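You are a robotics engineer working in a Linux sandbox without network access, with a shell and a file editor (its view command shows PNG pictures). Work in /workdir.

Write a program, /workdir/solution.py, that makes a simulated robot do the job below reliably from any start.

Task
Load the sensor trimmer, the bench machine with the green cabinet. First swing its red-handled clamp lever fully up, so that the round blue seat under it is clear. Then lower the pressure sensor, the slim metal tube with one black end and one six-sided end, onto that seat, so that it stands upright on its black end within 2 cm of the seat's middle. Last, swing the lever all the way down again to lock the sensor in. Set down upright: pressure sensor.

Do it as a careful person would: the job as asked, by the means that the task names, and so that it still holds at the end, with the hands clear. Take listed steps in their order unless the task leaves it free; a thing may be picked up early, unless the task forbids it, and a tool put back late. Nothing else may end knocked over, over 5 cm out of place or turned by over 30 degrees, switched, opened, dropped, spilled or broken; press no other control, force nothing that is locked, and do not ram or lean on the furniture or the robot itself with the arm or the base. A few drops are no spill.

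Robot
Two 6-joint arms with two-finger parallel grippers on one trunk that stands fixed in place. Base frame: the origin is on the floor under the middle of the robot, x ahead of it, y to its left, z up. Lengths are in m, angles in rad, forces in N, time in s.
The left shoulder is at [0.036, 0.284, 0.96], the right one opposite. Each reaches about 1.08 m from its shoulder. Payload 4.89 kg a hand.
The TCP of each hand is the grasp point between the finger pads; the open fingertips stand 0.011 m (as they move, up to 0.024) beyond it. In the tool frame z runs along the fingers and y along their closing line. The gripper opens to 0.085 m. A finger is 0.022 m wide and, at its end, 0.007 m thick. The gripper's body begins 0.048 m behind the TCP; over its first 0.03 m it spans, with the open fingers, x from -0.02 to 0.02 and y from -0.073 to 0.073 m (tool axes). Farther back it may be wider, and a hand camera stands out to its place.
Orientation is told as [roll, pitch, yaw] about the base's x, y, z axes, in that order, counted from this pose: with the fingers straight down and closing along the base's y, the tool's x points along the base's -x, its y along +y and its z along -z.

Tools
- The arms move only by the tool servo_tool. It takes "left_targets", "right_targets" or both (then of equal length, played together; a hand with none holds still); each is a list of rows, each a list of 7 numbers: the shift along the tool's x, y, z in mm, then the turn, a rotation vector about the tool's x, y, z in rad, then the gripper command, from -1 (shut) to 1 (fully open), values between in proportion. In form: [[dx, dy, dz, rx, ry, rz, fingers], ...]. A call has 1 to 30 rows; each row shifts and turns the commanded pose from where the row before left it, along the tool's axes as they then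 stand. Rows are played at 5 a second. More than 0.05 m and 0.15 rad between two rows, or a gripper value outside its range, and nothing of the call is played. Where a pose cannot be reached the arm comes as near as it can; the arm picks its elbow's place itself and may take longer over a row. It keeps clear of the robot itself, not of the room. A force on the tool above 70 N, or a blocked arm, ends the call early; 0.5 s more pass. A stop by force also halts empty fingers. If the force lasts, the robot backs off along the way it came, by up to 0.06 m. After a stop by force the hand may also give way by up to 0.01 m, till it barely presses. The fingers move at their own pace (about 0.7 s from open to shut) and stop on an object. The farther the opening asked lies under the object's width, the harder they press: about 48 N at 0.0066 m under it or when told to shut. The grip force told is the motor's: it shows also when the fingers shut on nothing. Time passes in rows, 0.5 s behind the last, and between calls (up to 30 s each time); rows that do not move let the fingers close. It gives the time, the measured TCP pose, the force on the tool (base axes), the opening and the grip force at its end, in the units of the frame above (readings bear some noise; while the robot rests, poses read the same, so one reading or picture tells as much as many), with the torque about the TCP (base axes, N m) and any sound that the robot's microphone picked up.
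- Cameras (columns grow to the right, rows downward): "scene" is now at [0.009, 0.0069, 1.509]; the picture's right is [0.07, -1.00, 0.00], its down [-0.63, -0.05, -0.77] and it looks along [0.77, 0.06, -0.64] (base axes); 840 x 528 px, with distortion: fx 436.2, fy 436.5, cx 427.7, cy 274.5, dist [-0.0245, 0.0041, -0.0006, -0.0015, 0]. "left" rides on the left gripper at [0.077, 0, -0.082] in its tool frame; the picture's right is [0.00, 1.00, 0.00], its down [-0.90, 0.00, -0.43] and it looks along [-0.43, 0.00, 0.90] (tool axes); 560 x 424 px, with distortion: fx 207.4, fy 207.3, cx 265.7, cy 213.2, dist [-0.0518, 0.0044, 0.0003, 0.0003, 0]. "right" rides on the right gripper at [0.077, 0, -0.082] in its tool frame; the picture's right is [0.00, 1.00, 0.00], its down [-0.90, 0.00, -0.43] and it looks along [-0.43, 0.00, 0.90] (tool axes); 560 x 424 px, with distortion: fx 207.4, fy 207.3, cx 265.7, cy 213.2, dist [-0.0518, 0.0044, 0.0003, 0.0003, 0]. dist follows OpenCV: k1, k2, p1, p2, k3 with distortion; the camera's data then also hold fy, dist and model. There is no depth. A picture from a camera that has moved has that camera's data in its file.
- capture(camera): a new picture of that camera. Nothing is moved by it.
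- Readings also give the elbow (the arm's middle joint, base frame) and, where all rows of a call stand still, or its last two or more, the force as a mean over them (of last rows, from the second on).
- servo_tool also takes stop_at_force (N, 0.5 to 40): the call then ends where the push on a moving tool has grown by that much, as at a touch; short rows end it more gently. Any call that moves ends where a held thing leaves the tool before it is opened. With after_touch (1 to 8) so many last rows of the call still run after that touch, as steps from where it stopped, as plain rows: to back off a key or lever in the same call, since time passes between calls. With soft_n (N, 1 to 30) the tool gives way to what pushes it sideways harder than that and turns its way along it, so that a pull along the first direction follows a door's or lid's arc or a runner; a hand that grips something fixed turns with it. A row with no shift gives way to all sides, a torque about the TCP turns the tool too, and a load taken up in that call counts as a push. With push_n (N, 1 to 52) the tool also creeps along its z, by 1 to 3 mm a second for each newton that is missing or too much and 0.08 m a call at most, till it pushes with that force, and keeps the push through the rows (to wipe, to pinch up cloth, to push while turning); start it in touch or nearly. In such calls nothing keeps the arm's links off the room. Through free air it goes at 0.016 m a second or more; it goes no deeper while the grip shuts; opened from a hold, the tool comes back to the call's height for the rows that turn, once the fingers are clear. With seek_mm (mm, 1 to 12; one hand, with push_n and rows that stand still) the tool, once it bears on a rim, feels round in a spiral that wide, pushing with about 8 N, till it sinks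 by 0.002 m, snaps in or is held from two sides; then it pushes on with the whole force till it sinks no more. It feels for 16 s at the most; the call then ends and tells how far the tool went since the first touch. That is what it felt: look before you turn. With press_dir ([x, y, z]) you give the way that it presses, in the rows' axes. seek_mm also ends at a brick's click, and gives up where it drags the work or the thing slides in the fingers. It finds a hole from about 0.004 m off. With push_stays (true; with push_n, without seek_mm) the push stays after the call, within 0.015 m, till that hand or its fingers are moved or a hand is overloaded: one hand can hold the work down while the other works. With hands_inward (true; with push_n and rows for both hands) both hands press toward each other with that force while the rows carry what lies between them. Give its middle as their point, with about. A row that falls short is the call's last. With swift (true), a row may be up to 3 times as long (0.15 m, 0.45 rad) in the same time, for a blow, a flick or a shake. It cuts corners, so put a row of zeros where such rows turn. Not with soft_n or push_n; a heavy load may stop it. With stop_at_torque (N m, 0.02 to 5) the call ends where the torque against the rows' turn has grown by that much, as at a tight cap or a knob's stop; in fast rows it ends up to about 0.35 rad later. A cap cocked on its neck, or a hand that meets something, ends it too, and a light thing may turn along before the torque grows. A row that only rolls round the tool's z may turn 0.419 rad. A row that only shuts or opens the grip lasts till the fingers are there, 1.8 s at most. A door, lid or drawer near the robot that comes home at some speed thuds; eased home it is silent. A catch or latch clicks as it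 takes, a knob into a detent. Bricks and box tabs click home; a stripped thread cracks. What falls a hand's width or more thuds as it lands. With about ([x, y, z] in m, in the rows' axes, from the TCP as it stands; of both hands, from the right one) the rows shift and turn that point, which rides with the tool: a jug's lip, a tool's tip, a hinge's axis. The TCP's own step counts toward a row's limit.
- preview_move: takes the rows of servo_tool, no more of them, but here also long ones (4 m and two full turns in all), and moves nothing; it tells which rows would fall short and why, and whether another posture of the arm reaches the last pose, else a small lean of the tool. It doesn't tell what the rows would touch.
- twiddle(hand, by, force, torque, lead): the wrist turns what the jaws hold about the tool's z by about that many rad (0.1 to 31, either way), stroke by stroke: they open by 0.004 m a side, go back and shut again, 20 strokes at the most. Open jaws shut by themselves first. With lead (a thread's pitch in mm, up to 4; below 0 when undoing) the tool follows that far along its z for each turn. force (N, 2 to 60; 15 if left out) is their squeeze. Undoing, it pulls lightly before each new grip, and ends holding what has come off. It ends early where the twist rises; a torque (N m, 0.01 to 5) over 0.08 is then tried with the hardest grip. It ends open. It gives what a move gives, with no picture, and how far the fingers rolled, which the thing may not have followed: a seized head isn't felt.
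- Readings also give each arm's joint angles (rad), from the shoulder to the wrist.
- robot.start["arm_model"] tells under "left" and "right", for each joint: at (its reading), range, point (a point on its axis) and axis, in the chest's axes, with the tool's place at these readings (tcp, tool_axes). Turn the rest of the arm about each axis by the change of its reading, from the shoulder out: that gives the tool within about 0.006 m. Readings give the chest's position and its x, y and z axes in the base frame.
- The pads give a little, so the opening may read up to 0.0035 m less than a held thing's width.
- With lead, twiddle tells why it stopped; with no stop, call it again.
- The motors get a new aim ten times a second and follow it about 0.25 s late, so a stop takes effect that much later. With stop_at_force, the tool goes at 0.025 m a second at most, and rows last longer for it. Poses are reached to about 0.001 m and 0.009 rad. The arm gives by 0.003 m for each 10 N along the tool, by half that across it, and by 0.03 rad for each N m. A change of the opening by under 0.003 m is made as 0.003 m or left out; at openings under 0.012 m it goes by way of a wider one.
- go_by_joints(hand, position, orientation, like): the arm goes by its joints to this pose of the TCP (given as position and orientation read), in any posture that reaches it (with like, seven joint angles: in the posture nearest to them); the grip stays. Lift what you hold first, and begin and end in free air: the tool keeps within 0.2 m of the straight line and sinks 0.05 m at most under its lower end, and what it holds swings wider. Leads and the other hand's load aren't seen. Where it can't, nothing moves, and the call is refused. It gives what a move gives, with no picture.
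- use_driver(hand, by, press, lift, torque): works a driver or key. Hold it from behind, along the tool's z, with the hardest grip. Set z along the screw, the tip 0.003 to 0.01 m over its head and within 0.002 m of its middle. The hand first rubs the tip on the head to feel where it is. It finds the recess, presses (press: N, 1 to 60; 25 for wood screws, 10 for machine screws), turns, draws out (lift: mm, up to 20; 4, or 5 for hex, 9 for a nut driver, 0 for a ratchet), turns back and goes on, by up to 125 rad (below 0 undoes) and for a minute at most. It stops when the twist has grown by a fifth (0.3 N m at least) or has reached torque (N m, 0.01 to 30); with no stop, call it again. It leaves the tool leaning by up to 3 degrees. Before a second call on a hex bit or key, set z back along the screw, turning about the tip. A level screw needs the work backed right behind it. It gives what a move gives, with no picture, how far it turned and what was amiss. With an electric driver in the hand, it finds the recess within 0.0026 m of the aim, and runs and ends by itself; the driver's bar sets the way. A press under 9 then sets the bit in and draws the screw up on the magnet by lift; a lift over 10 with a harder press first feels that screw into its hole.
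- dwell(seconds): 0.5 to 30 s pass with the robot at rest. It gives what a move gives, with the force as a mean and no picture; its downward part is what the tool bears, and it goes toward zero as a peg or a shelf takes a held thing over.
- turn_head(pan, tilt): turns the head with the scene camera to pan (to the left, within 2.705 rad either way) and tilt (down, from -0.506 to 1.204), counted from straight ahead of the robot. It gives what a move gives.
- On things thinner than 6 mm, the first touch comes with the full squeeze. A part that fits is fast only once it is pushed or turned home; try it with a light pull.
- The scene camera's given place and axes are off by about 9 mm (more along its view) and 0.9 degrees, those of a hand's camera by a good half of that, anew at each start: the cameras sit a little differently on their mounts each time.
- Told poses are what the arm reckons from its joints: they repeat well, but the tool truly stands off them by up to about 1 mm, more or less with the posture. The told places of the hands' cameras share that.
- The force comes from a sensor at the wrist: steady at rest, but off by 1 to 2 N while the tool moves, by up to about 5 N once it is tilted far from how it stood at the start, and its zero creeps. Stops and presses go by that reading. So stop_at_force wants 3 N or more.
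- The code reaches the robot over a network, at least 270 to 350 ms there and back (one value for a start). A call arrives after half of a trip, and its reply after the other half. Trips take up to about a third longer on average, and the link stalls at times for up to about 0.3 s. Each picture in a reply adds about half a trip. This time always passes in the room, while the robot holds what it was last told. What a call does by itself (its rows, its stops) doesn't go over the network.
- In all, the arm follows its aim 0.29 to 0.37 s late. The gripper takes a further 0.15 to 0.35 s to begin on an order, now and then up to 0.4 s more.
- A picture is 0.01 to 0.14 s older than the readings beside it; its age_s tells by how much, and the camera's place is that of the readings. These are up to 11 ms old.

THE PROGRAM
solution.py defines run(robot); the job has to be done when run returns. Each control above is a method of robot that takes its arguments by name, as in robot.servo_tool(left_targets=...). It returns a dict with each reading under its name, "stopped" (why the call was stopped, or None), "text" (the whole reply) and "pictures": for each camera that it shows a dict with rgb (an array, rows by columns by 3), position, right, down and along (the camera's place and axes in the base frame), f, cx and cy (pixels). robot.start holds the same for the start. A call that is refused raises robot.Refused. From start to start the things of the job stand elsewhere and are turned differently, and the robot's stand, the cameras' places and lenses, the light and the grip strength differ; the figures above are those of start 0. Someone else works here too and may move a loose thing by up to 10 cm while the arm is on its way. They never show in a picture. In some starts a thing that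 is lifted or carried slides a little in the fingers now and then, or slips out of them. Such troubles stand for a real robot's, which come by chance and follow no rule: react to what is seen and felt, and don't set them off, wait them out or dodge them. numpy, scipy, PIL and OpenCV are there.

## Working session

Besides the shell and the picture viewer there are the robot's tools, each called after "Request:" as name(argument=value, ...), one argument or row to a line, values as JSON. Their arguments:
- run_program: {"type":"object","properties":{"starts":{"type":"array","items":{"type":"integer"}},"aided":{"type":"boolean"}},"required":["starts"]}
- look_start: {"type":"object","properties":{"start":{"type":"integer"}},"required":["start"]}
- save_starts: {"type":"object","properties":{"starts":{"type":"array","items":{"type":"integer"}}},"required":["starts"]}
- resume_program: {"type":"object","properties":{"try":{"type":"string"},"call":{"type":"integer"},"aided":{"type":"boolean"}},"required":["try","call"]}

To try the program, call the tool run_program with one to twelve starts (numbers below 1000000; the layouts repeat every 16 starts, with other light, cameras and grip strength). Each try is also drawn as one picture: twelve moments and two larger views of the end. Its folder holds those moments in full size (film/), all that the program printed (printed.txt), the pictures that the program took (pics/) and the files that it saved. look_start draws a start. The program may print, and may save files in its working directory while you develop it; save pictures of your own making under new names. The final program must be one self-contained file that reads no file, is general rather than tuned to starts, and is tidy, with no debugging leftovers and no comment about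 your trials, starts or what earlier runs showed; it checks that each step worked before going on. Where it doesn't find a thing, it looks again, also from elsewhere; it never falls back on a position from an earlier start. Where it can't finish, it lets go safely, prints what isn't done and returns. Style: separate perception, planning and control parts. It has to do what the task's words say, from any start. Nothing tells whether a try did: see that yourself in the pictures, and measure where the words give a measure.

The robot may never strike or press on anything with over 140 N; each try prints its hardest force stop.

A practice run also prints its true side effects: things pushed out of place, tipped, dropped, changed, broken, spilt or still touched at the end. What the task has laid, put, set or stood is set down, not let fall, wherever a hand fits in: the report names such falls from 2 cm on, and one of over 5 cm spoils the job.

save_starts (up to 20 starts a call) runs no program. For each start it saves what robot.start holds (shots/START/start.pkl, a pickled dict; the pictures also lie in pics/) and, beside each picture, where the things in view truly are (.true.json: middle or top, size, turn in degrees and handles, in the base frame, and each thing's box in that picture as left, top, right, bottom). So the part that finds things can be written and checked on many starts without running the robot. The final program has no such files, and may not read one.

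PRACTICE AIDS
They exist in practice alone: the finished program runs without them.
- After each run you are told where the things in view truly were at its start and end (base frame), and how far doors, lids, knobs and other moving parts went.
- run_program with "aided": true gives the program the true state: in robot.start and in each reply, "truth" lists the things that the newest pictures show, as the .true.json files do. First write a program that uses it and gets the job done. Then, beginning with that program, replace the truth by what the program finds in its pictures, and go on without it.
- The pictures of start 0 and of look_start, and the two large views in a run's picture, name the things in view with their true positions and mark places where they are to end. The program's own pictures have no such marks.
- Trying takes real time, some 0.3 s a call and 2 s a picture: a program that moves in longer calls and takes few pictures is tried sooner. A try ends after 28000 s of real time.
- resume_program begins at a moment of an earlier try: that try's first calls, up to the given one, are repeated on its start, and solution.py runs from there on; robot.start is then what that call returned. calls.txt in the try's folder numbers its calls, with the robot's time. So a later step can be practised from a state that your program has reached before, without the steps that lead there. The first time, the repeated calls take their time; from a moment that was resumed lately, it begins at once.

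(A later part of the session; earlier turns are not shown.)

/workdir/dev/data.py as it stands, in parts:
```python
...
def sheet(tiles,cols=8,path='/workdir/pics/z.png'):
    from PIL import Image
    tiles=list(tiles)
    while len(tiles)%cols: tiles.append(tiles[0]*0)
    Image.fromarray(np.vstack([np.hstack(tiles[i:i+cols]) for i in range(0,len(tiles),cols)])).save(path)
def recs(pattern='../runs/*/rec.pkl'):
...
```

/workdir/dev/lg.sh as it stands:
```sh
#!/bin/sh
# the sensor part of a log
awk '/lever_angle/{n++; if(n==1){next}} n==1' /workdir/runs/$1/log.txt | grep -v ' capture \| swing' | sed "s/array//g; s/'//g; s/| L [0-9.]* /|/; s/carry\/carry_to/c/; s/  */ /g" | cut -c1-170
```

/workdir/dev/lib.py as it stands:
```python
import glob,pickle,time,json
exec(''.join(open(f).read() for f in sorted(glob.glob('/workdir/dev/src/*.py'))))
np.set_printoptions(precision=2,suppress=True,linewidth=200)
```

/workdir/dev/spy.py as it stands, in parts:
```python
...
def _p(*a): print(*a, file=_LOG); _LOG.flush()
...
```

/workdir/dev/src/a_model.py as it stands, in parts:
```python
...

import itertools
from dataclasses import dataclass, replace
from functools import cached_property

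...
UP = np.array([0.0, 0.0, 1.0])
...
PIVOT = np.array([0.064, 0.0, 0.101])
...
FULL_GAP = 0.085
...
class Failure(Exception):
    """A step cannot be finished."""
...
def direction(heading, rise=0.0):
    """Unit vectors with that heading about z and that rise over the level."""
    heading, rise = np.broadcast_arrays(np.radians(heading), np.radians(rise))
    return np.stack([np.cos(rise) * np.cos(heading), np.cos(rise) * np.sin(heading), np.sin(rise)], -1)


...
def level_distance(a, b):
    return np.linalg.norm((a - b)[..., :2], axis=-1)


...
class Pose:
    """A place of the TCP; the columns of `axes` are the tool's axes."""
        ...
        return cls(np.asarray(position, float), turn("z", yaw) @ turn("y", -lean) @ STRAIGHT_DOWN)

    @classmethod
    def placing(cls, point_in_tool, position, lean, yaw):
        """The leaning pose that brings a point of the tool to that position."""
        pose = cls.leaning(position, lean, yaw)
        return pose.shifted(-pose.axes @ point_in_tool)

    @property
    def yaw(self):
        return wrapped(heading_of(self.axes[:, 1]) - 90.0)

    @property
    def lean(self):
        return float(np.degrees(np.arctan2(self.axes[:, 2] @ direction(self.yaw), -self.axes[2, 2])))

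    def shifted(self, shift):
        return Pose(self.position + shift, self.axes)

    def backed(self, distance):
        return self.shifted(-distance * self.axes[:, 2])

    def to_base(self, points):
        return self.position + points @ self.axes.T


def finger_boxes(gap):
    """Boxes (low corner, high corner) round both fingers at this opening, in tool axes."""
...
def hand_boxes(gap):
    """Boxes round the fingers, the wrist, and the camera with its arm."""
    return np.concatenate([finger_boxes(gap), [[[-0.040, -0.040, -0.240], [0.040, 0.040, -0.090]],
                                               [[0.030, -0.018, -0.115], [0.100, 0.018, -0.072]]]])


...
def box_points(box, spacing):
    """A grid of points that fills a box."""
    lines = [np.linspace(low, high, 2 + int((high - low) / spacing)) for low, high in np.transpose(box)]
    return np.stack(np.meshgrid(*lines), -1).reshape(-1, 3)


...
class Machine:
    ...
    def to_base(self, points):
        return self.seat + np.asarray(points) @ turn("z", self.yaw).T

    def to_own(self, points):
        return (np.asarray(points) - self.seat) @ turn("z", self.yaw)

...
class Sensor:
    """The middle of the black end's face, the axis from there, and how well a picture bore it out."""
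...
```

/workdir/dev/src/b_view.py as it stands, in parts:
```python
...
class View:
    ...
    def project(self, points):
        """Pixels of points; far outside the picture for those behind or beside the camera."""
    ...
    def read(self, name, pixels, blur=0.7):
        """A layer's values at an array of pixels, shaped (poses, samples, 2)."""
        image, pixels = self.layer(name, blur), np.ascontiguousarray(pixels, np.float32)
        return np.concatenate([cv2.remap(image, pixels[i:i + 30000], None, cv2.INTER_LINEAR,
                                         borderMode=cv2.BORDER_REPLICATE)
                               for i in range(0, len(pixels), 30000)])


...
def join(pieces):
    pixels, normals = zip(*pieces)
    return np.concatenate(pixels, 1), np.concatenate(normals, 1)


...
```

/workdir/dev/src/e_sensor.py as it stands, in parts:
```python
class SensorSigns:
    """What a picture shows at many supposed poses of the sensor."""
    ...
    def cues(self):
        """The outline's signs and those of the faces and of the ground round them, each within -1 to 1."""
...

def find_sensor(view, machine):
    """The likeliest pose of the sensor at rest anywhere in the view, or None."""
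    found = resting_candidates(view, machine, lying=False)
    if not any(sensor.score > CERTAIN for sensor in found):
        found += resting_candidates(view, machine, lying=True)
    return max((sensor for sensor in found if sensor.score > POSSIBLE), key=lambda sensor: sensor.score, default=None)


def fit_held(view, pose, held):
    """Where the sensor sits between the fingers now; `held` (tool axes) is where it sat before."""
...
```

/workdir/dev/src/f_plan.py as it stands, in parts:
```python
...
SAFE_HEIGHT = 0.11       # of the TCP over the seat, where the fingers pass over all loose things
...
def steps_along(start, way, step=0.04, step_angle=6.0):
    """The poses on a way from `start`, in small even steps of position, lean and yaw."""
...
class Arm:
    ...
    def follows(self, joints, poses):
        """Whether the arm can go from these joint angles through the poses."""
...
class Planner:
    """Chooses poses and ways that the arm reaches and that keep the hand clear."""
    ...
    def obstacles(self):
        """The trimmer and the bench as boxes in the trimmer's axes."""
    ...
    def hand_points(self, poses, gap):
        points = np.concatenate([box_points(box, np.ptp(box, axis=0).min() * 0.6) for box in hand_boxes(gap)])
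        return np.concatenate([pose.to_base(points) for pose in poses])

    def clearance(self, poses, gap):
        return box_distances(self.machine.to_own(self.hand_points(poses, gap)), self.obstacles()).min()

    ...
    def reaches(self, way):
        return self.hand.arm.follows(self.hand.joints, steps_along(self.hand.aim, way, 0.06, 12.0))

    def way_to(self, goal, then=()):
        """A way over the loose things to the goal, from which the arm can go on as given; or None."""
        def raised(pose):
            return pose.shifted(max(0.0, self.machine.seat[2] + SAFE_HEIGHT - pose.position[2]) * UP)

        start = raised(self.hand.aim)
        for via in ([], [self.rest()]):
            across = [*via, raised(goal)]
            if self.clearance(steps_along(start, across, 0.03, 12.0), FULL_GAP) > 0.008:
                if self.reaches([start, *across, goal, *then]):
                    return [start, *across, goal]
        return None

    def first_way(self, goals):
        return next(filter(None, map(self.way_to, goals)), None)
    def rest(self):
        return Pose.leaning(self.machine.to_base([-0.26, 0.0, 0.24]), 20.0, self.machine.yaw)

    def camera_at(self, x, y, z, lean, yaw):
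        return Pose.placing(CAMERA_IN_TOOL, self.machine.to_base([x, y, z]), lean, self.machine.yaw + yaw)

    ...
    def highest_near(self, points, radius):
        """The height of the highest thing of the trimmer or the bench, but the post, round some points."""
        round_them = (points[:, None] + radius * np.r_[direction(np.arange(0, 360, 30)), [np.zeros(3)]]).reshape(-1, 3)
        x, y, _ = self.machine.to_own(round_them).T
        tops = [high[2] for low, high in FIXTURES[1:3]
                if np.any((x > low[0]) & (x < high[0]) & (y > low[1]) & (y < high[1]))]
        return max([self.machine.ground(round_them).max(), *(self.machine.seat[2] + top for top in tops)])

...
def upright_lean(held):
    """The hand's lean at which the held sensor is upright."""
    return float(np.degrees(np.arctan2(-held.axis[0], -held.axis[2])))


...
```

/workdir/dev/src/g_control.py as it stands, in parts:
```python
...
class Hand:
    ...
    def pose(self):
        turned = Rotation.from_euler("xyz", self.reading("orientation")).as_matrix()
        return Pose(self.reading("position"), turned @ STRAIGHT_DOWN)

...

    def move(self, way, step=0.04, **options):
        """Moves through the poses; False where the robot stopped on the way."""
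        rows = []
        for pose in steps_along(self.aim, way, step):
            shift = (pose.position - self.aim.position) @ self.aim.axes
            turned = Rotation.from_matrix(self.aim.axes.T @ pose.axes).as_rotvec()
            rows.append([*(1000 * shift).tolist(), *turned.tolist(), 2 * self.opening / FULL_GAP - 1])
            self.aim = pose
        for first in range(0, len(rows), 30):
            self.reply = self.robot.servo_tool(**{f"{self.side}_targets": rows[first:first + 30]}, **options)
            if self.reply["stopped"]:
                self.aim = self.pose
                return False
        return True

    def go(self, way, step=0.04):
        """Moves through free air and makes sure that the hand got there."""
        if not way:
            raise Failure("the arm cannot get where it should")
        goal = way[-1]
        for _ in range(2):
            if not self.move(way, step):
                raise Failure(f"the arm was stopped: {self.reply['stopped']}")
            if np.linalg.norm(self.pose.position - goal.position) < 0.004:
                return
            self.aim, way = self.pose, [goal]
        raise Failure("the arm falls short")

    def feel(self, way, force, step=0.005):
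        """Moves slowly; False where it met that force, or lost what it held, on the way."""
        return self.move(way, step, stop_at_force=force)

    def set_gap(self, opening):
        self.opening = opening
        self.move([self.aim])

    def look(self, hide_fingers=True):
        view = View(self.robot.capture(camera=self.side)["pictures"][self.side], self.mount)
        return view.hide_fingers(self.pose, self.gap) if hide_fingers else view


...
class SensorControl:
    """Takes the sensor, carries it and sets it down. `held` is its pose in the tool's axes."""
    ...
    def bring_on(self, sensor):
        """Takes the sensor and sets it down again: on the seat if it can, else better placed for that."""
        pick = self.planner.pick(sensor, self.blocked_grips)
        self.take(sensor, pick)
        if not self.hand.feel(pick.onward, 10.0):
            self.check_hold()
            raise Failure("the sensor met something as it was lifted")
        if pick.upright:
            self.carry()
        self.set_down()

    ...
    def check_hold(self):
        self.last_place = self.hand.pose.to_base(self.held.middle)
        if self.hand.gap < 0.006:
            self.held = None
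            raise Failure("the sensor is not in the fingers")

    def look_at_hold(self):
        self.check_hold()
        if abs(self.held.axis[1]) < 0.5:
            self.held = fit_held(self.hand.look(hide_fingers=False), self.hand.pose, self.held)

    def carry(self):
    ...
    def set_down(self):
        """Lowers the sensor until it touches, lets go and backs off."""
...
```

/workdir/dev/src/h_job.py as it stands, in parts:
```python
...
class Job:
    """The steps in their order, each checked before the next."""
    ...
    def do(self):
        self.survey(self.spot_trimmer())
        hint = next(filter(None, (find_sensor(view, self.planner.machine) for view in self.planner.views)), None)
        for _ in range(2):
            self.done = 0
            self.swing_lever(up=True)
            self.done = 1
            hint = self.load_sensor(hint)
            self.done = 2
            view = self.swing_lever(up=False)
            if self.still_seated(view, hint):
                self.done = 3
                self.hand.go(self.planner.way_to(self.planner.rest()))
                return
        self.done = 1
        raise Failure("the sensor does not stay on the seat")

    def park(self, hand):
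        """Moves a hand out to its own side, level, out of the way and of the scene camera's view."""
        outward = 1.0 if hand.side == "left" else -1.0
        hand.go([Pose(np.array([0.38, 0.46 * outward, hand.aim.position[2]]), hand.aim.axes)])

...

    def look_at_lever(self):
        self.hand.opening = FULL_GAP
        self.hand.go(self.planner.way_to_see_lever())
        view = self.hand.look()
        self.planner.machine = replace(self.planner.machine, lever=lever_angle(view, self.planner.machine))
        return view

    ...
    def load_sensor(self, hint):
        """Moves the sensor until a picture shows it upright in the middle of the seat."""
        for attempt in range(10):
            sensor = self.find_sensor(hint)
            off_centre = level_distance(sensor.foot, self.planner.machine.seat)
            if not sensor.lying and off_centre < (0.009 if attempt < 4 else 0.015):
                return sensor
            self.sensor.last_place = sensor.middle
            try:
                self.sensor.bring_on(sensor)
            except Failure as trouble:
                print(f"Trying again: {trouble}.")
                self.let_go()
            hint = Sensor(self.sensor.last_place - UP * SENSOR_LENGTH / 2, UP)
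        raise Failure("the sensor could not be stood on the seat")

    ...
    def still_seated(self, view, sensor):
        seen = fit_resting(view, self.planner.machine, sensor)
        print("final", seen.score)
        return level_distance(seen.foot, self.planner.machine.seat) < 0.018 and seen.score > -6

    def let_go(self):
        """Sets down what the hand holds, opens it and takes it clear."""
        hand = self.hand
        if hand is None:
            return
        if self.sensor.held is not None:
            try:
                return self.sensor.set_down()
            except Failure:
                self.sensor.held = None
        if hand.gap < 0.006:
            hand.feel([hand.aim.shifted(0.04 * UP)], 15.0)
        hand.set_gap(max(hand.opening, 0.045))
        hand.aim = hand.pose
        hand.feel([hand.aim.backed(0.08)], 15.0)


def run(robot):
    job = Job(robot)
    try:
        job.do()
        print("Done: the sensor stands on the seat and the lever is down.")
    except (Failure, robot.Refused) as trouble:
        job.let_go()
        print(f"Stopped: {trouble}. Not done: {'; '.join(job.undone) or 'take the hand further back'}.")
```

```bash
cd /workdir/dev; sed -i 's/^TUBE = .*/TUBE = (0.0190, 0.0480, 0.0108)/; s/^HEXAGON = .*/HEXAGON = (0.0480, 0.0560, 0.0123)/; s/^SPIGOT = .*/SPIGOT = (0.0560, 0.0660, 0.0057)/' src/a_model.py; ./lg.sh 009_start14 | tail -32; ls ../runs/009_start14 ../runs/009_start14/film; tail -12 ../runs/009_start14/calls.txt | cut -c1-260
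```

```text
43 97s feel 5 [ 641. -111.7 876.3] F [ 0.6 0.4 -1.3] gap 24.0 |S [-201. -128. 23.] 0
 fit_held (score 4.98, grip at 36.2, lean 32.9, tilt 2.0, err, ([2.4, 0.3, 0.1])) 0.4s
45 100s c/feel 5 [ 624.5 -111.2 876. ] F [ 1.9 -0.1 -0.3] gap 24.0 |S [-217. -128. 23.] 2
 fit_held (score 5.61, grip at 35.7, lean 32.9, tilt 0.2, err, ([2.3, 0.5, 0.3])) 0.4s
47 105s c/feel 12 [624.5 -63.1 876. ] F [ 0.7 -0.5 1.5] gap 24.0 |S [-216. -78. 23.] 2
 fit_held (score 6.14, grip at 35.1, lean 35.4, tilt 2.5, err, ([-1.3, 1.6, 1. ])) 0.2s
49 110s c/feel 17 [676.3 -35.8 897.3] F [-0.3 -0.2 -0.9] gap 24.0 |S [-166. -53. 42.] 0
 fit_held (score 6.83, grip at 37.1, lean 35.4, tilt 0.2, err, ([0.7, 0.9, 1.2])) 0.4s
51 114s c/feel 12 [722.8 -9.1 898.6] F [ 0.3 1.2 -0.3] gap 24.0 |S [-119. -26. 43.] 0
 fit_held (score 6.59, grip at 38.1, lean 34.4, tilt 0.8, err, ([2.2, 0.6, 0.5])) 0.3s
53 119s c/feel 12 [770.2 17.7 899.3] F [-0.1 0. -0.6] gap 24.0 |S [-72. 1. 44.] 1
 fit_held (score 6.80, grip at 36.2, lean 35.4, tilt 1.2, err, ([-0.5, 0.7, 2.2])) 0.3s
55 124s c/feel 17 [843.2 18.1 906.4] F [ 1.6 -0.3 -0.6] gap 24.0 |S [ 1. 1. 51.] 0
 fit_held (score 5.98, grip at 24.4, lean 24.4, tilt 10.9, err, ([-20.4, 1. , 9.8])) 0.4s
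57 127s c/feel 6 [859.2 17.6 896. ] F [ 0.1 0.4 -0.3] gap 24.0 |S [17. 1. 41.] 5
58 129s set_down/feel 10 [859. 17.9 892.9] F [ 0.5 -0.1 1.6] gap 24.0 ): the force on the tool changed by as much as |S [17. 1. 38.] 5
 fit_held (score 4.99, grip at 26.7, lean 28.4, tilt 1.4, err, ([-23.5, 0.8, 10.6])) 0.4s
60 132s set_down/feel 9 [858.9 17.7 892.9] F [0.3 0.2 1.9] gap 24.0 ): the force on the tool changed by as much as |S [17. 1. 38.] 5
 fit_held (score 5.07, grip at 26.9, lean 28.9, tilt 1.0, err, ([-23.7, 0.3, 10.5])) 0.5s
62 134s set_down/feel 9 [858.9 17.7 892.9] F [0. 0.2 1.5] gap 24.0 ): the force on the tool changed by as much as |S [17. 1. 38.] 5
 fit_held (score 5.06, grip at 26.9, lean 28.9, tilt 1.0, err, ([-23.7, 0.3, 10.5])) 0.2s
64 136s set_down/set_gap 1 [858.9 17.7 892.9] F [ 0.2 -0.2 0.8] gap 52.4 |S [-18. -7. 12.] 90
65 139s set_down/go 6 [820. 17.5 961.7] F [1.3 1.3 0.1] gap 52.4 |S [-19. -7. 12.] 90
66 141s find_sensor/go 4 [ 793.1 17.7 1023.8] F [ 0.4 0.3 -0.6] gap 85.2 |S [-19. -7. 12.] 90
 find_sensor (lying -3, score 1.3, err, ([-7. , -0.8, -0.3])) 2.2s
68 147s take/go 7 [814.1 8.3 976.8] F [-1.1 -0.2 0.8] gap 44.4 |S [-19. -7. 12.] 90
 fit_resting (lying 10, score -0.3, err, ([-6.6, 0.1, -0.3])) 0.1s
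70 151s take/feel 11 [815.3 9.8 944.6] F [-1. -0.2 2.6] gap 44.4 d): the force on the tool changed by as much as |S [-19. -7. 12.] 90
71 152s let_go/set_gap 1 [815. 8.9 944.8] F [-2.4 -0.3 3.6] gap 44.4 |S [-19. -7. 12.] 90
72 157s let_go/feel 17 [ 814.7 8.7 1023.6] F [-0.6 -0.2 0.6] gap 44.4 |S [-19. -7. 12.] 90
73 160s let_go/set_gap 1 [ 814.5 8.7 1023.4] F [-0.2 0. 0.8] gap 85.2 |S [-19. -7. 12.] 90
74 161s let_go/feel 16 [ 812.9 8.3 1033. ] F [ 0.1 -0.5 0.1] gap 85.2 |S [-19. -7. 12.] 90
../runs/009_start14:
calls.txt
film
film.png
log.txt
pics
printed.txt
rec.pkl
solution.py

../runs/009_start14/film:
00_0s.png
01_16s.png
02_30s.png
03_44s.png
04_58s.png
05_71s.png
06_85s.png
07_100s.png
08_119s.png
09_134s.png
10_151s.png
11_162s.png
63 134.2 s capture
64 136.5 s servo_tool
65 138.8 s servo_tool
66 141.3 s servo_tool
67 141.7 s capture
68 147.2 s servo_tool
69 147.5 s capture
70 150.7 s servo_tool
71 152.0 s servo_tool
72 156.7 s servo_tool
73 159.7 s servo_tool
74 161.4 s servo_tool
```

```bash
cd /workdir/dev; cat > t_b.py <<'E'
exec(open('lib.py').read()); exec(open('data.py').read())
D=list(recs('../runs/009_start14/rec.pkl'))
d=D[-1]; p=d['pose']; print(d['name'],p.position,p.lean,p.yaw,d['m'],d['lever'])
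m=replace(d['m'],lever=88.)
P=Planner(None,m,[])
for z in (0.9768,0.9446,0.90,0.877):
    q=Pose(np.array([0.8153,0.0098,z]),p.axes); print(z,P.clearance([q],0.044))
E
python3 t_b.py
```

```text
009_14:69 [0.81 0.01 0.98] 0.11459155902616462 -3.0939720937064408 Machine(seat=array([0.84, 0.02, 0.85]), yaw=np.float64(0.0), lever=0.0) 88.0
0.9768 0.03154267850408817
0.9446 0.013604836227182168
0.9 0.012856096380089346
0.877 0.007264126420877037
```

View /workdir/runs/009_start14/film/10_151s.png

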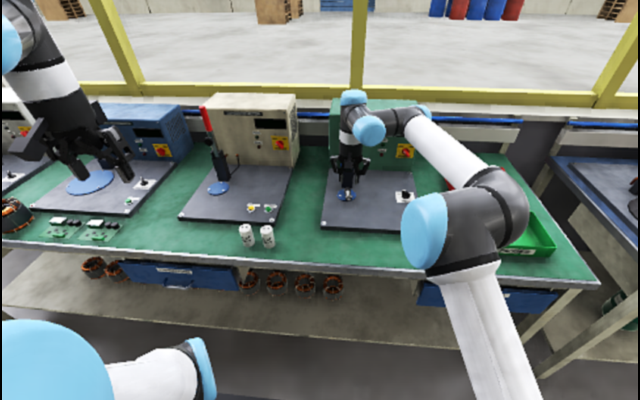

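```bash
cd /workdir/dev; cat > t_b.py <<'E'
exec(open('lib.py').read()); exec(open('data.py').read())
from PIL import Image
D=list(recs('../runs/009_start14/rec.pkl'))
a=Image.open('../runs/009_start14/film/10_151s.png').convert('RGB').crop((280,70,460,250)).resize((640,640),Image.LANCZOS)
b=Image.open('../runs/009_start14/film.png').convert('RGB'); print(b.size)
W,H=b.size
b=b.crop((0,H-int(H*0.42),W,H)); b=b.resize((1280,int(b.size[1]*1280/b.size[0])))
c=Image.fromarray(D[-1]['view'].rgb).resize((640,485))
o=Image.new('RGB',(1280,640+b.size[1])); o.paste(a,(0,0)); o.paste(c,(640,0)); o.paste(b,(0,640)); o.save('../pics/z.png')
E
python3 t_b.py; cat ../runs/009_start14/printed.txt | tail -5
```

```text
(1280, 1000)
Trying again: the fingers met something at the sensor.
Stopped: the sensor is not to be found. Not done: stand the sensor on the seat; swing the lever down.
```

View /workdir/pics/z.png

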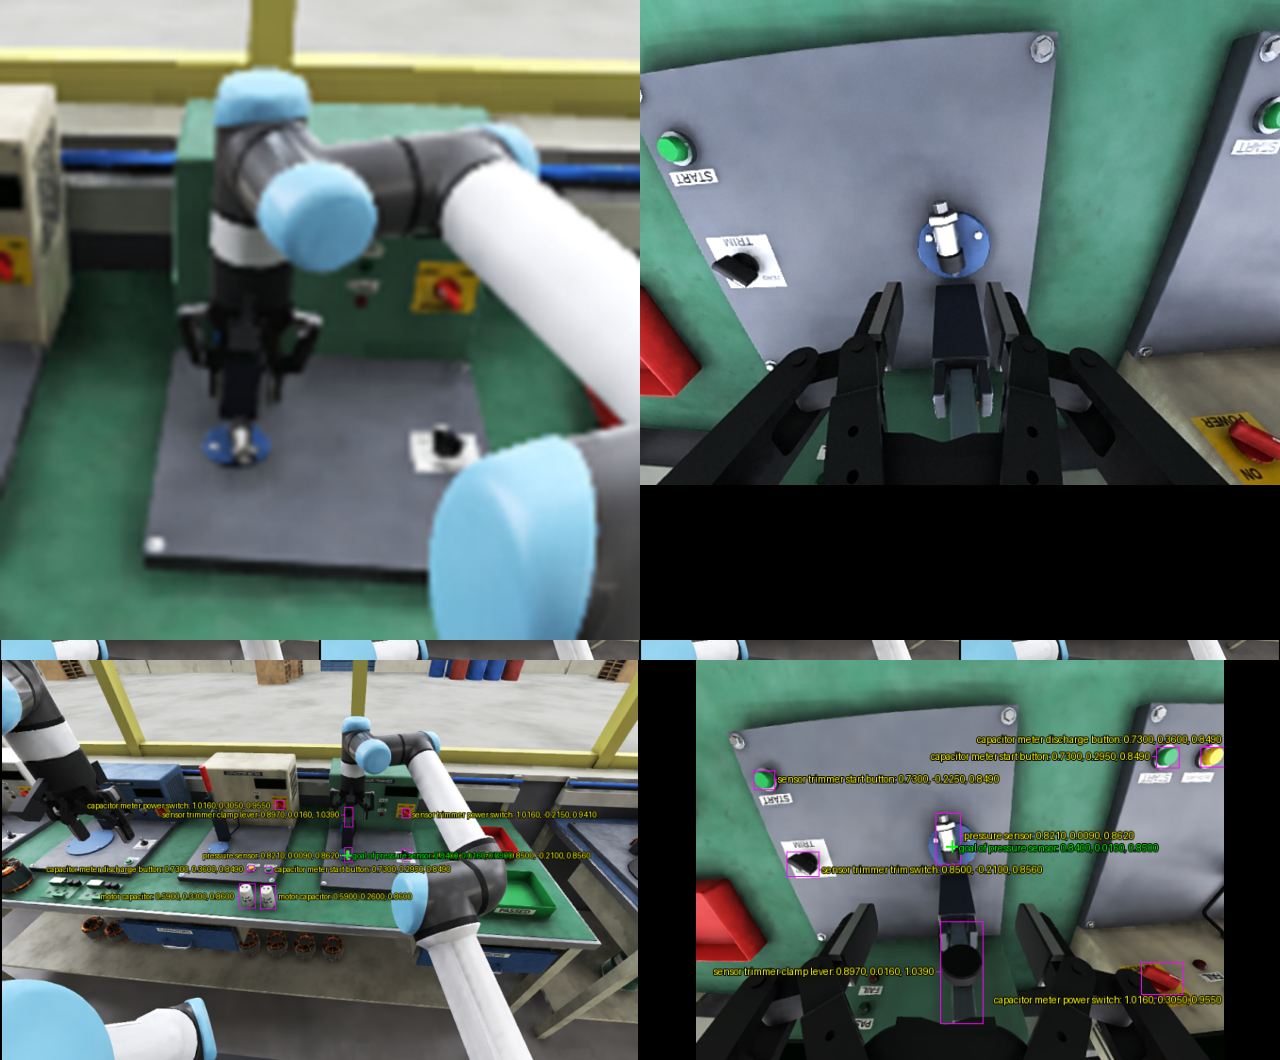

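```bash
cd /workdir/dev; cat > t_b.py <<'E'
exec(open('lib.py').read()); exec(open('data.py').read())
from PIL import Image
D=[d for d in recs('../runs/009_start*/rec.pkl') if 'look_at_lever' in d['tag']]
T=[]
for d in D[:6]:
    v=d['view']; m=replace(d['m'],lever=d['lever']); B=Planner(None,m,[]).obstacles()
    c=v.project(m.to_base([0.02,0,0.11])); r=95; off=np.round(c).astype(int)-r; size=475; k=size/(2*r)
    im=cv2.resize(cv2.warpAffine(v.rgb,np.float32([[1,0,-off[0]],[0,1,-off[1]]]),(2*r,2*r)),(size,size),interpolation=cv2.INTER_CUBIC)
    im=(255*(im/255.)**0.6).astype(np.uint8)
    for j in np.arange(0,0.061,0.01):
        p=PIVOT+0.064*direction(180.,m.lever)+j*direction(180.,m.lever-90)
        cv2.circle(im,tuple(int(x) for x in (v.project(m.to_base(p))-off+.5)*k),2,(255,0,255),-1)
    cv2.putText(im,d['name']+' %.0f'%d['lever'],(2,12),0,0.42,(255,255,0)); T.append(im[::-1,::-1])
sheet(T,3)
E
python3 t_b.py
```

```text
(no output)
```

View /workdir/pics/z.png

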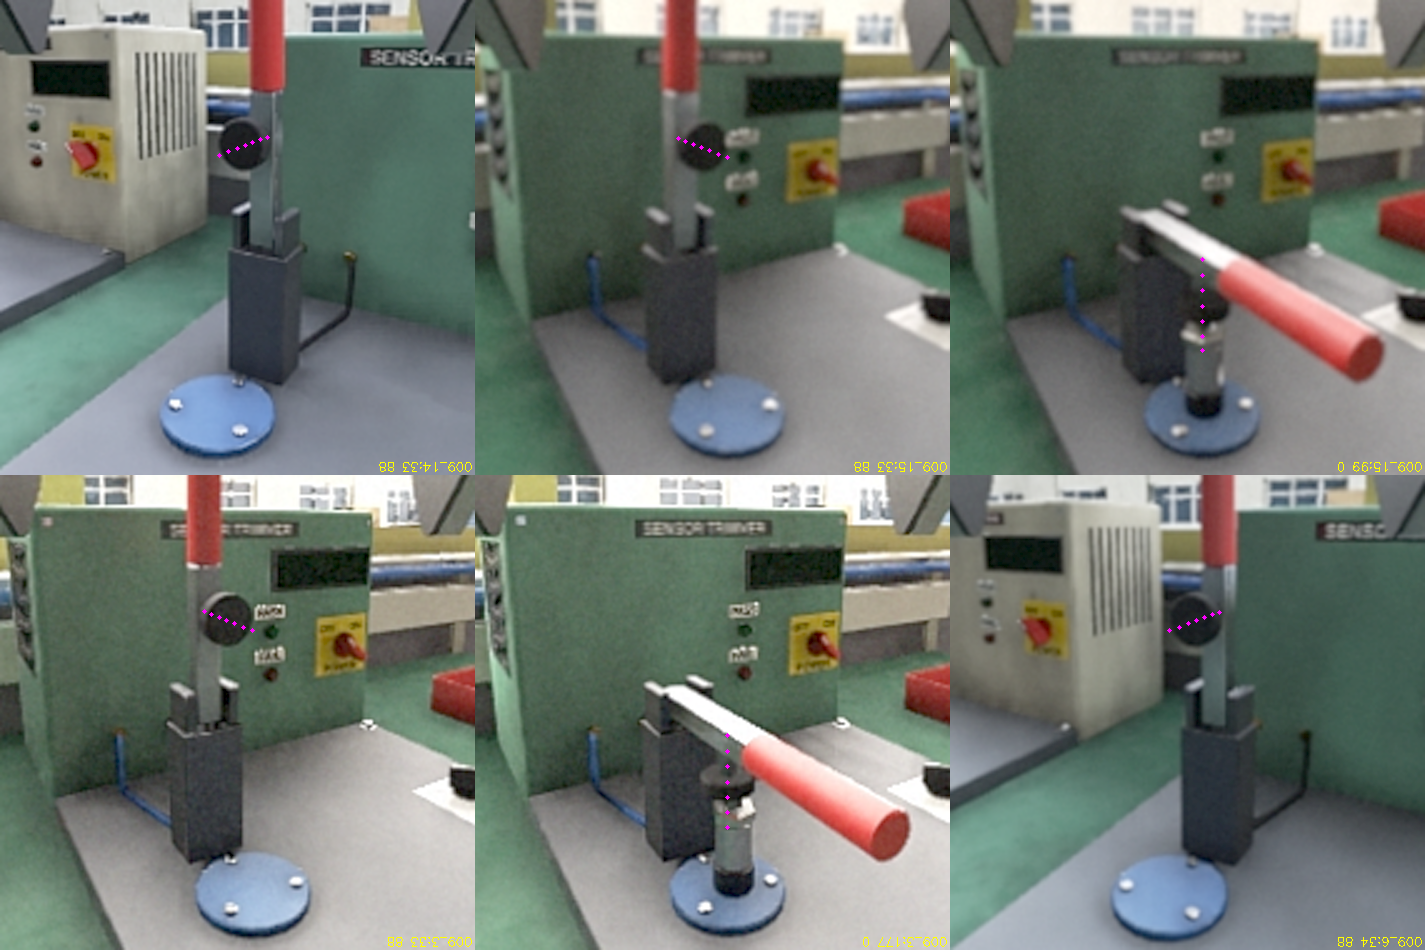

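```bash
cd /workdir/dev; python3 - <<'E'
import re
def sub(f,a,b):
    s=open(f).read(); assert s.count(a)==1,(f,a,s.count(a)); open(f,'w').write(s.replace(a,b))
sub('src/a_model.py','''    return np.concatenate([finger_boxes(gap), [[[-0.040, -0.040, -0.240], [0.040, 0.040, -0.090]],
                                               [[0.030, -0.018, -0.115], [0.100, 0.018, -0.072]]]])''',
'''    return np.concatenate([finger_boxes(gap), [[[-0.056, -0.045, -0.170], [0.056, 0.045, -0.078]],
                                               [[-0.072, -0.072, -0.280], [0.072, 0.072, -0.170]],
                                               [[0.030, -0.020, -0.118], [0.102, 0.020, -0.070]]]])''')
sub('src/f_plan.py','''        points = np.concatenate([box_points(box, np.ptp(box, axis=0).min() * 0.6) for box in hand_boxes(gap)])
''','''        points = np.concatenate([box_points(box, min(0.6 * np.ptp(box, axis=0).min(), 0.025))
                                 for box in hand_boxes(gap)])
''')
sub('src/f_plan.py','''        start = raised(self.hand.aim)
        for via in ([], [self.rest()]):
            across = [*via, raised(goal)]
            if self.clearance(steps_along(start, across, 0.03, 12.0), FULL_GAP) > 0.008:
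                if self.reaches([start, *across, goal, *then]):
                    return [start, *across, goal]
        return None
''','''        start = raised(self.hand.aim)
        drawn_in = start.shifted(-0.08 * direction(self.machine.yaw))
        for out, via in itertools.product(([start], [start, drawn_in]), ([], [self.rest()])):
            across = [*via, raised(goal)]
            if self.clearance(steps_along(out[-1], across, 0.03, 12.0), FULL_GAP) > 0.008:
                if self.reaches([*out, *across, goal, *then]):
                    return [*out, *across, goal]
        return None
''')
sub('src/f_plan.py','''        return self.hand.arm.follows(self.hand.joints, steps_along(self.hand.aim, way, 0.06, 12.0))''',
'''        return self.hand.arm.follows(self.hand.joints, steps_along(self.hand.aim, way, 0.06, 12.0)[1:])''')
sub('src/g_control.py','''        """Moves slowly; False where it met that force, or lost what it held, on the way."""
        return self.move(way, step, stop_at_force=force)
''','''        """Moves slowly; False where it met that force, lost what it held, or fell short."""
        if self.move(way, step, stop_at_force=force) and self.arrived:
            return True
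        self.aim = self.pose
        return False
''')
sub('src/g_control.py','''            if np.linalg.norm(self.pose.position - goal.position) < 0.004:
''','''            if self.arrived:
''')
sub('src/g_control.py','''    def move(self, way''','''    @property
    def arrived(self):
        return np.linalg.norm(self.pose.position - self.aim.position) < 0.004

    def move(self, way''')
sub('src/g_control.py','''            self.held = fit_held(self.hand.look(hide_fingers=False), self.hand.pose, self.held)
''','''            seen = fit_held(self.hand.look(hide_fingers=False), self.hand.pose, self.held)
            if seen.score > HELD_CLEARLY:
                self.held = seen
''')
E
cat > src/e_a.py <<'E'
SIGHT_RANGE = 0.50
ABSENT, POSSIBLE, LIKELY, CERTAIN = -5.0, -2.0, 1.0, 5.0   # log odds
HELD_WEIGHTS = np.array([0.7, 0.7, 0.0, 0.0, 1.0, 1.0, 0.0, 1.0, 1.0, 1.0, 1.0, 1.0])
HELD_CLEARLY = 3.5
E
grep -h "fall\|short" ../runs/00[2-7]*/calls.txt | head -3; cat collect.py | head -60
```

```text
LOG=open('log.txt','w')
def _p(*a): print(*a,file=LOG);LOG.flush()
class Arm:
    def __init__(s,robot,h):
        s.r=robot;s.h=h;s.last=robot.start;s.g=1.;s.sync()
    def pose(s):
        return np.array(s.last[s.h+'_position']),Rot.from_euler('xyz',s.last[s.h+'_orientation']).as_matrix()@R0
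    def sync(s): s.p,s.R=s.pose()
    @property
    def F(s): return np.array(s.last[s.h+'_wrist_force'])
    def go(s,poses,g=None,step=0.04,turn=0.12,**kw):
        if g is not None:s.g=g
        rows=[];p,R=s.p,s.R
        for q,Q in poses:
            rv=Rot.from_matrix(R.T@Q).as_rotvec()
            n=max(1,int(np.ceil(max(np.linalg.norm(q-p)/step,np.linalg.norm(rv)/turn))))
            d=(q-p)/n; dR=Rot.from_rotvec(rv/n).as_matrix()
            for i in range(n):
                rows.append([*map(float,R.T@d*1000),*map(float,rv/n),float(s.g)]); R=R@dR
            p=q
        s.p,s.R=p,R
        for i in range(0,len(rows),30):
            s.last=s.r.servo_tool(**{s.h+'_targets':rows[i:i+30]},**kw)
            if s.last['stopped']: s.sync(); break
    def grip(s,g): s.go([(s.p,s.R)],g=g)
    def log(s,tag):
        p,R=s.pose();L=truth(s.last,'sensor trimmer clamp lever');S=truth(s.last,'pressure sensor')
        print(tag,file=LOG,end=' ');LOG.flush();_p('t',s.last['clock'],'err',np.round((p-s.p)*1000,1),round(np.degrees(Rot.from_matrix(R.T@s.R).magnitude()),1),'F',s.F,'gap',s.last[s.h+'_finger_gap'],s.last[s.h+'_grasp_force'],s.last['stopped'] or '',s.last.get('heard',''),'| lever',L and L['now'],'| S',S and (S['centre'],np.round((S['centre']-p)*1000),S['tilt']))

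def run(robot):
    L=truth(robot.start,'sensor trimmer clamp lever'); P=np.array(L['pivot']); N=P-[0.064,0,0.101]
    S=np.array(truth(robot.start,'pressure sensor')['centre'])
    rng=np.random.default_rng(int(robot.start['pictures']['scene']['rgb'].sum())%100000)
    h='right' if P[1]+0.3*S[1]<0.0 else 'left'; a=Arm(robot,h)
    o=Arm(robot,'left' if h=='right' else 'right'); o.go([(np.array([0.4,0.45 if h=='right' else -0.45,1.22]),o.R)])
    D=[]; st={'S':S,'full':None}
    def upd(r):
        t=truth(r,'pressure sensor')
        if t: st['S']=np.array(t['centre']); st['full']=t
    def shot(tag,cam=None):
        r=robot.capture(camera=cam or h); upd(r); p=r['pictures'][cam or h]
        D.append(dict(tag=tag,pic=p,sensor=st['full'],seen=truth(r,'pressure sensor') is not None,tool=a.pose(),gap=a.last[h+'_finger_gap'],N=N,hand=h)); a.log(tag)
        pickle.dump(D,open('data.pkl','wb'))
    def view(tag,cam,lean,yaw,g=None):
        R=tool_R(lean,yaw); a.go([(np.array(cam)-R@[0.077,0,-0.082],R)],g=g); shot(tag)
    view('cal',N+[-0.26,0,0.28],8,0)
    view('cal',N+[-0.21,0.13,0.22],20,-35)
    view('cal',N+[-0.21,-0.13,0.22],20,35)
    view('cal',N+[-0.30,0,0.15],42,0)
    def pick(tag):
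        R=tool_R(35,rng.uniform(-20,20))
        a.go([(np.r_[a.p[:2]-[0.03,0],max(a.p[2],1.03)],a.R)])
        S=st['S']; view(tag+'far',S+[-0.16,0,0.22]+rng.uniform(-0.03,0.03,3),10,0,g=1)
        for d in (0.11,0.06):
            G=st['S']+[0,0,0.012]; a.go([(G-R[:,2]*d,R)],g=0.5); shot(tag+'near')
        if st['full']['tilt']>20: return False
        G=st['S']+[0,0,0.012]; a.go([(G,R)],step=0.015); shot(tag+'at'); a.grip(-1); shot('held')
        a.go([(G+[0,0,0.012],R)],step=0.004); shot('held')
        a.go([(np.r_[G[:2],0.845+0.045+0.02],R)],step=0.01); upd(a.last); a.log('lift')
        return a.last[h+'_finger_gap']>0.01
```

```bash
cd /workdir/dev; python3 - <<'E'
def sub(f,a,b):
    s=open(f).read(); assert s.count(a)==1,(f,a,s.count(a)); open(f,'w').write(s.replace(a,b))
f='src/h_job.py'
sub(f,'''        hint = next(filter(None, (find_sensor(view, self.planner.machine) for view in self.planner.views)), None)
''','''        hint = likeliest(find_sensor(view, self.planner.machine) for view in self.planner.views[:3])
''')
sub(f,'''                self.hand.go(self.planner.way_to(self.planner.rest()))
                return
''','''                self.hand.go(self.planner.way_to(self.planner.rest()))
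                return self.park(self.hand)
''')
sub(f,'''        print("final", seen.score)
        return level_distance(seen.foot, self.planner.machine.seat) < 0.018 and seen.score > -6
''','''        return level_distance(seen.foot, self.planner.machine.seat) < 0.018 and seen.score > ABSENT
''')
sub(f,'''        for attempt in range(10):
            sensor = self.find_sensor(hint)
            off_centre = level_distance(sensor.foot, self.planner.machine.seat)
            if not sensor.lying and off_centre < (0.009 if attempt < 4 else 0.015):
                return sensor
            self.sensor.last_place = sensor.middle
            try:
                self.sensor.bring_on(sensor)
            except Failure as trouble:
''','''        dropped = False
        for attempt in range(12):
            sensor = self.find_sensor(hint)
            off_centre = level_distance(sensor.foot, self.planner.machine.seat)
            if not sensor.lying and not dropped and off_centre < (0.009 if attempt < 4 else 0.015):
                return sensor
            try:
                self.sensor.bring_on(sensor)
                dropped = False
            except Failure as trouble:
                dropped = True
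''')
s=open(f).read()
s=s[:s.index('    def let_go(self):')]+'''    def let_go(self):
        """Sets down what the hand holds, opens it and takes it clear."""
        hand = self.hand
        if self.sensor.held is not None:
            with suppress(Failure):
                return self.sensor.set_down()
        self.sensor.held, hand.aim = None, hand.pose
        if hand.gap < 0.006 and self.planner.is_low(hand.aim):
            hand.feel([hand.aim.shifted(0.04 * UP)], 15.0)
        hand.set_gap(max(hand.opening, 0.045))
        if self.planner.is_low(hand.aim) or self.planner.clearance([hand.aim], hand.opening) < 0.015:
            hand.feel([hand.aim.backed(0.08)], 15.0)


def run(robot):
    job = Job(robot)
    try:
        job.do()
        print("Done: the sensor stands on the seat and the lever is down.")
    except (Failure, robot.Refused) as trouble:
        print(f"Stopped: {trouble}. Not done: {'; '.join(job.undone) or 'take the hand further back'}.")
        if job.hand:
            with suppress(Failure, robot.Refused):
                job.let_go()


'''
open(f,'w').write(s)
sub('src/a_model.py','import itertools\n','import itertools\nfrom contextlib import suppress\n')
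sub('src/g_control.py','''        pick = self.planner.pick(sensor, self.blocked_grips)
''','''        self.last_place = sensor.middle
        pick = self.planner.pick(sensor, self.blocked_grips)
''')
sub('src/f_plan.py','''    def way_to(self, goal, then=()):''','''    def is_low(self, pose):
        return pose.position[2] < self.machine.seat[2] + SAFE_HEIGHT

    def way_to(self, goal, then=()):''')
sub('src/e_sensor.py','''    return max((sensor for sensor in found if sensor.score > POSSIBLE), key=lambda sensor: sensor.score, default=None)
''','''    return likeliest(found)
''')
sub('src/e_sensor.py','''def find_sensor(view, machine):''','''def likeliest(sensors):
    possible = (sensor for sensor in sensors if sensor and sensor.score > POSSIBLE)
    return max(possible, key=lambda sensor: sensor.score, default=None)


def find_sensor(view, machine):''')
E
cat > topple.py <<'E'
CYCLES = 4
def meddle(spy):
    G = globals(); rng = np.random.default_rng(int(spy.start['pictures']['scene']['rgb'].sum()) % 100003); st = dict(left=CYCLES, views=[])
    def true_sensor(views):
        S = spy.S; c = np.array(S['centre'])
        if S['tilt'] < 45: return Sensor(c - 0.033 * UP, UP, 9.)
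        ax = direction(np.array([S['yaw'] + 90., S['yaw'] - 90.]))
        sc = sum(SensorSigns(v, c - 0.033 * ax, ax, 1.6).cues()[:, :10].sum(1) for v in views)
        k = int(np.argmax(sc)); return Sensor(c - 0.033 * ax[k], ax[k], 9.)
    real_carry = SensorControl.carry
    def carry(self):
        if st['left'] <= 0: return real_carry(self)
        st['left'] -= 1; H, P = self.hand, self.planner
        self.look_at_hold()
        for _ in range(200):
            u = rng.random()
            own = ([*rng.uniform(-0.015, 0.012, 2)] if u < 0.35 else [rng.uniform(-0.15, -0.04), rng.uniform(-0.13, 0.03)] if u < 0.7 else [rng.uniform(-0.23, -0.19), rng.uniform(-0.16, 0.03)])
            tip = rng.choice([-30., 28.]); yaw = rng.uniform(-85, 85)
            if u >= 0.7 and tip > 0 and own[0] < -0.21 and abs(yaw) < 50: continue
            g = P.machine.to_base([*own, 0.]); g[2] = P.highest_near(g[None], 0.015) + 0.009
            lean = upright_lean(self.held); foot = H.aim.to_base(self.held.foot); top = P.machine.seat[2] + 0.025
            way = [Pose.placing(self.held.foot, [*foot[:2], top], lean, H.aim.yaw), Pose.placing(self.held.foot, [*g[:2], top], lean, yaw), Pose.placing(self.held.foot, [*g[:2], top], lean + tip, yaw), Pose.placing(self.held.foot, g, lean + tip, yaw)]
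            if P.clearance(steps_along(way[0], way[1:], 0.03, 12.), 0.03) > 0.003 and P.clearance([way[-1], way[-1].backed(0.08)], 0.052) > 0.003 and P.reaches(way + [way[-1].backed(0.08)]): break
        _p('TOPPLE', np.array(own) * 1000, tip, yaw)
        H.move(way[:3], 0.03); self.check_hold(); H.move(way[3:], 0.01); self.check_hold(); self.held = None
        H.set_gap(0.052); H.go([H.aim.backed(0.08)]); H.opening = FULL_GAP
        n = 0; st['views'] = []
        for _ in range(30):
            own = P.machine.to_own(spy.S['centre']) + rng.normal(size=3) * [0.02, 0.02, 0]; yaw = rng.uniform(-50, 50); slant = rng.uniform(12, 52)
            w = P.way_to(P.camera_at(*(own - rng.uniform(0.2, 0.33) * direction(yaw, slant - 90.)), slant - 15 + rng.uniform(-8, 8), yaw))
            if w:
                H.go(w); st['views'].append(H.look()); n += 1
                if n == 3: break
        raise Failure('toppled on purpose')
    SensorControl.carry = carry
    real_find = Job.find_sensor
    def find(self, hint):
        try: s = real_find(self, hint)
        except Failure: s = None
        v = self.hand.look() if s is None else self.planner.views[-1]
        t = true_sensor([v] + st['views']); st['views'] = []
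        if s is None or np.linalg.norm(s.middle - t.middle) > 0.008 or s.axis @ t.axis < 0.9:
            _p('WRONG', s and (s.middle - t.middle) * 1000, s and s.axis @ t.axis); return t
        return s
    Job.find_sensor = find
    real_load = Job.load_sensor
    def load(self, hint):
        for _ in range(2):
            try: return real_load(self, hint)
            except Failure as e: _p('LOADFAIL', e); hint = Sensor(np.array(spy.S['centre']) - 0.033 * UP, UP)
        raise Failure('gave up')
    Job.load_sensor = load
E
./build.sh spy.py topple.py
```

```text
1528 /workdir/solution.py
```

Request:
run_program(
  starts=[17,18],
  aided=true,
)

```text
start 17: the program ran to its end; ended at 618 s after 253 calls; force stops 0; side effects: none; picture: runs/010_start17/film.png
truly, at the start (base frame, m): sensor trimmer clamp lever middle [0.866, 0.016, 0.947], turned to -0.0 degrees (shut 0.0, open 88.0); pressure sensor middle [0.645, -0.185, 0.853], turned 103.0 degrees; sensor trimmer nest top [0.89, 0.016, 0.85], turned 0.0 degrees
truly, at the end (base frame, m): sensor trimmer clamp lever middle [0.866, 0.016, 0.948], turned to 0.2 degrees (shut 0.0, open 88.0); pressure sensor middle [0.891, 0.019, 0.883], turned -22.0 degrees; sensor trimmer nest top [0.89, 0.016, 0.85], turned 0.0 degrees; motor capacitor middle [0.64, 0.482, 0.86], turned -90.0 degrees; motor capacitor middle [0.64, 0.552, 0.86], turned -90.0 degrees; tray for passed parts middle [0.74, -0.52, 0.845], turned -90.0 degrees
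truly, parts that move: sensor trimmer clamp lever turns from 0 (shut) to 88 (open) degrees: -0 at the start, -0 to 88 on the way, 0.2 at the end; capacitor meter start button slides from 0 (shut) to 5 (open) mm: -0 at the start, -0 to -0 on the way, -0 at the end; capacitor meter discharge button slides from 0 (shut) to 5 (open) mm: -0 at the start, -0 to -0 on the way, -0 at the end; sensor trimmer start button slides from 0 (shut) to 5 (open) mm: -0 at the start, -0 to -0 on the way, -0 at the end; sensor trimmer trim switch turns from 0 (shut) to 90 (open) degrees: 0 at the start, 0 to 0 on the way, 0 at the end; sensor trimmer power switch turns from 0 (shut) to 90 (open) degrees: -0 at the start, -0 to -0 on the way, -0 at the end; capacitor meter power switch turns from 0 (shut) to 90 (open) degrees: -0 at the start, -0 to -0 on the way, -0 at the end; electrical bench sensors drawer slides from 0 (shut) to 363 (open) mm: 0 at the start, 0 to 0 on the way, 0 at the end
Trying again: the sensor is not in the fingers.
Trying again: toppled on purpose.
Trying again: toppled on purpose.
Trying again: the sensor is not in the fingers.
Trying again: the sensor is not in the fingers.
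Trying again: the sensor is not in the fingers.
Trying again: toppled on purpose.
Done: the sensor stands on the seat and the lever is down.

start 18: the program ran to its end; ended at 541 s after 237 calls; force stops 0; side effects: none; picture: runs/010_start18/film.png
truly, at the start (base frame, m): sensor trimmer clamp lever middle [0.816, 0.016, 0.947], turned to -0.0 degrees (shut 0.0, open 88.0); pressure sensor middle [0.593, 0.049, 0.853], turned -20.0 degrees; sensor trimmer nest top [0.84, 0.016, 0.85], turned 0.0 degrees
truly, at the end (base frame, m): sensor trimmer clamp lever middle [0.816, 0.016, 0.948], turned to 0.2 degrees (shut 0.0, open 88.0); pressure sensor middle [0.841, 0.017, 0.883], turned -23.0 degrees; sensor trimmer nest top [0.84, 0.016, 0.85], turned 0.0 degrees; tray for passed parts middle [0.69, -0.52, 0.845], turned -90.0 degrees; motor capacitor middle [0.549, 0.43, 0.86], turned -90.0 degrees; motor capacitor middle [0.549, 0.5, 0.86], turned -90.0 degrees
truly, parts that move: sensor trimmer clamp lever turns from 0 (shut) to 88 (open) degrees: -0 at the start, -0 to 88 on the way, 0.2 at the end; capacitor meter start button slides from 0 (shut) to 5 (open) mm: -0 at the start, -0 to -0 on the way, -0 at the end; capacitor meter discharge button slides from 0 (shut) to 5 (open) mm: -0 at the start, -0 to -0 on the way, -0 at the end; sensor trimmer start button slides from 0 (shut) to 5 (open) mm: -0 at the start, -0 to -0 on the way, -0 at the end; sensor trimmer trim switch turns from 0 (shut) to 90 (open) degrees: 0 at the start, 0 to 0 on the way, 0 at the end; sensor trimmer power switch turns from 0 (shut) to 90 (open) degrees: -0 at the start, -0 to -0 on the way, -0 at the end; capacitor meter power switch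 turns from 0 (shut) to 90 (open) degrees: -0 at the start, -0 to -0 on the way, -0 at the end; electrical bench sensors drawer slides from 0 (shut) to 363 (open) mm: 0 at the start, 0 to 0 on the way, 0 at the end
Trying again: toppled on purpose.
Trying again: toppled on purpose.
Trying again: toppled on purpose.
Trying again: toppled on purpose.
Done: the sensor stands on the seat and the lever is down.
```

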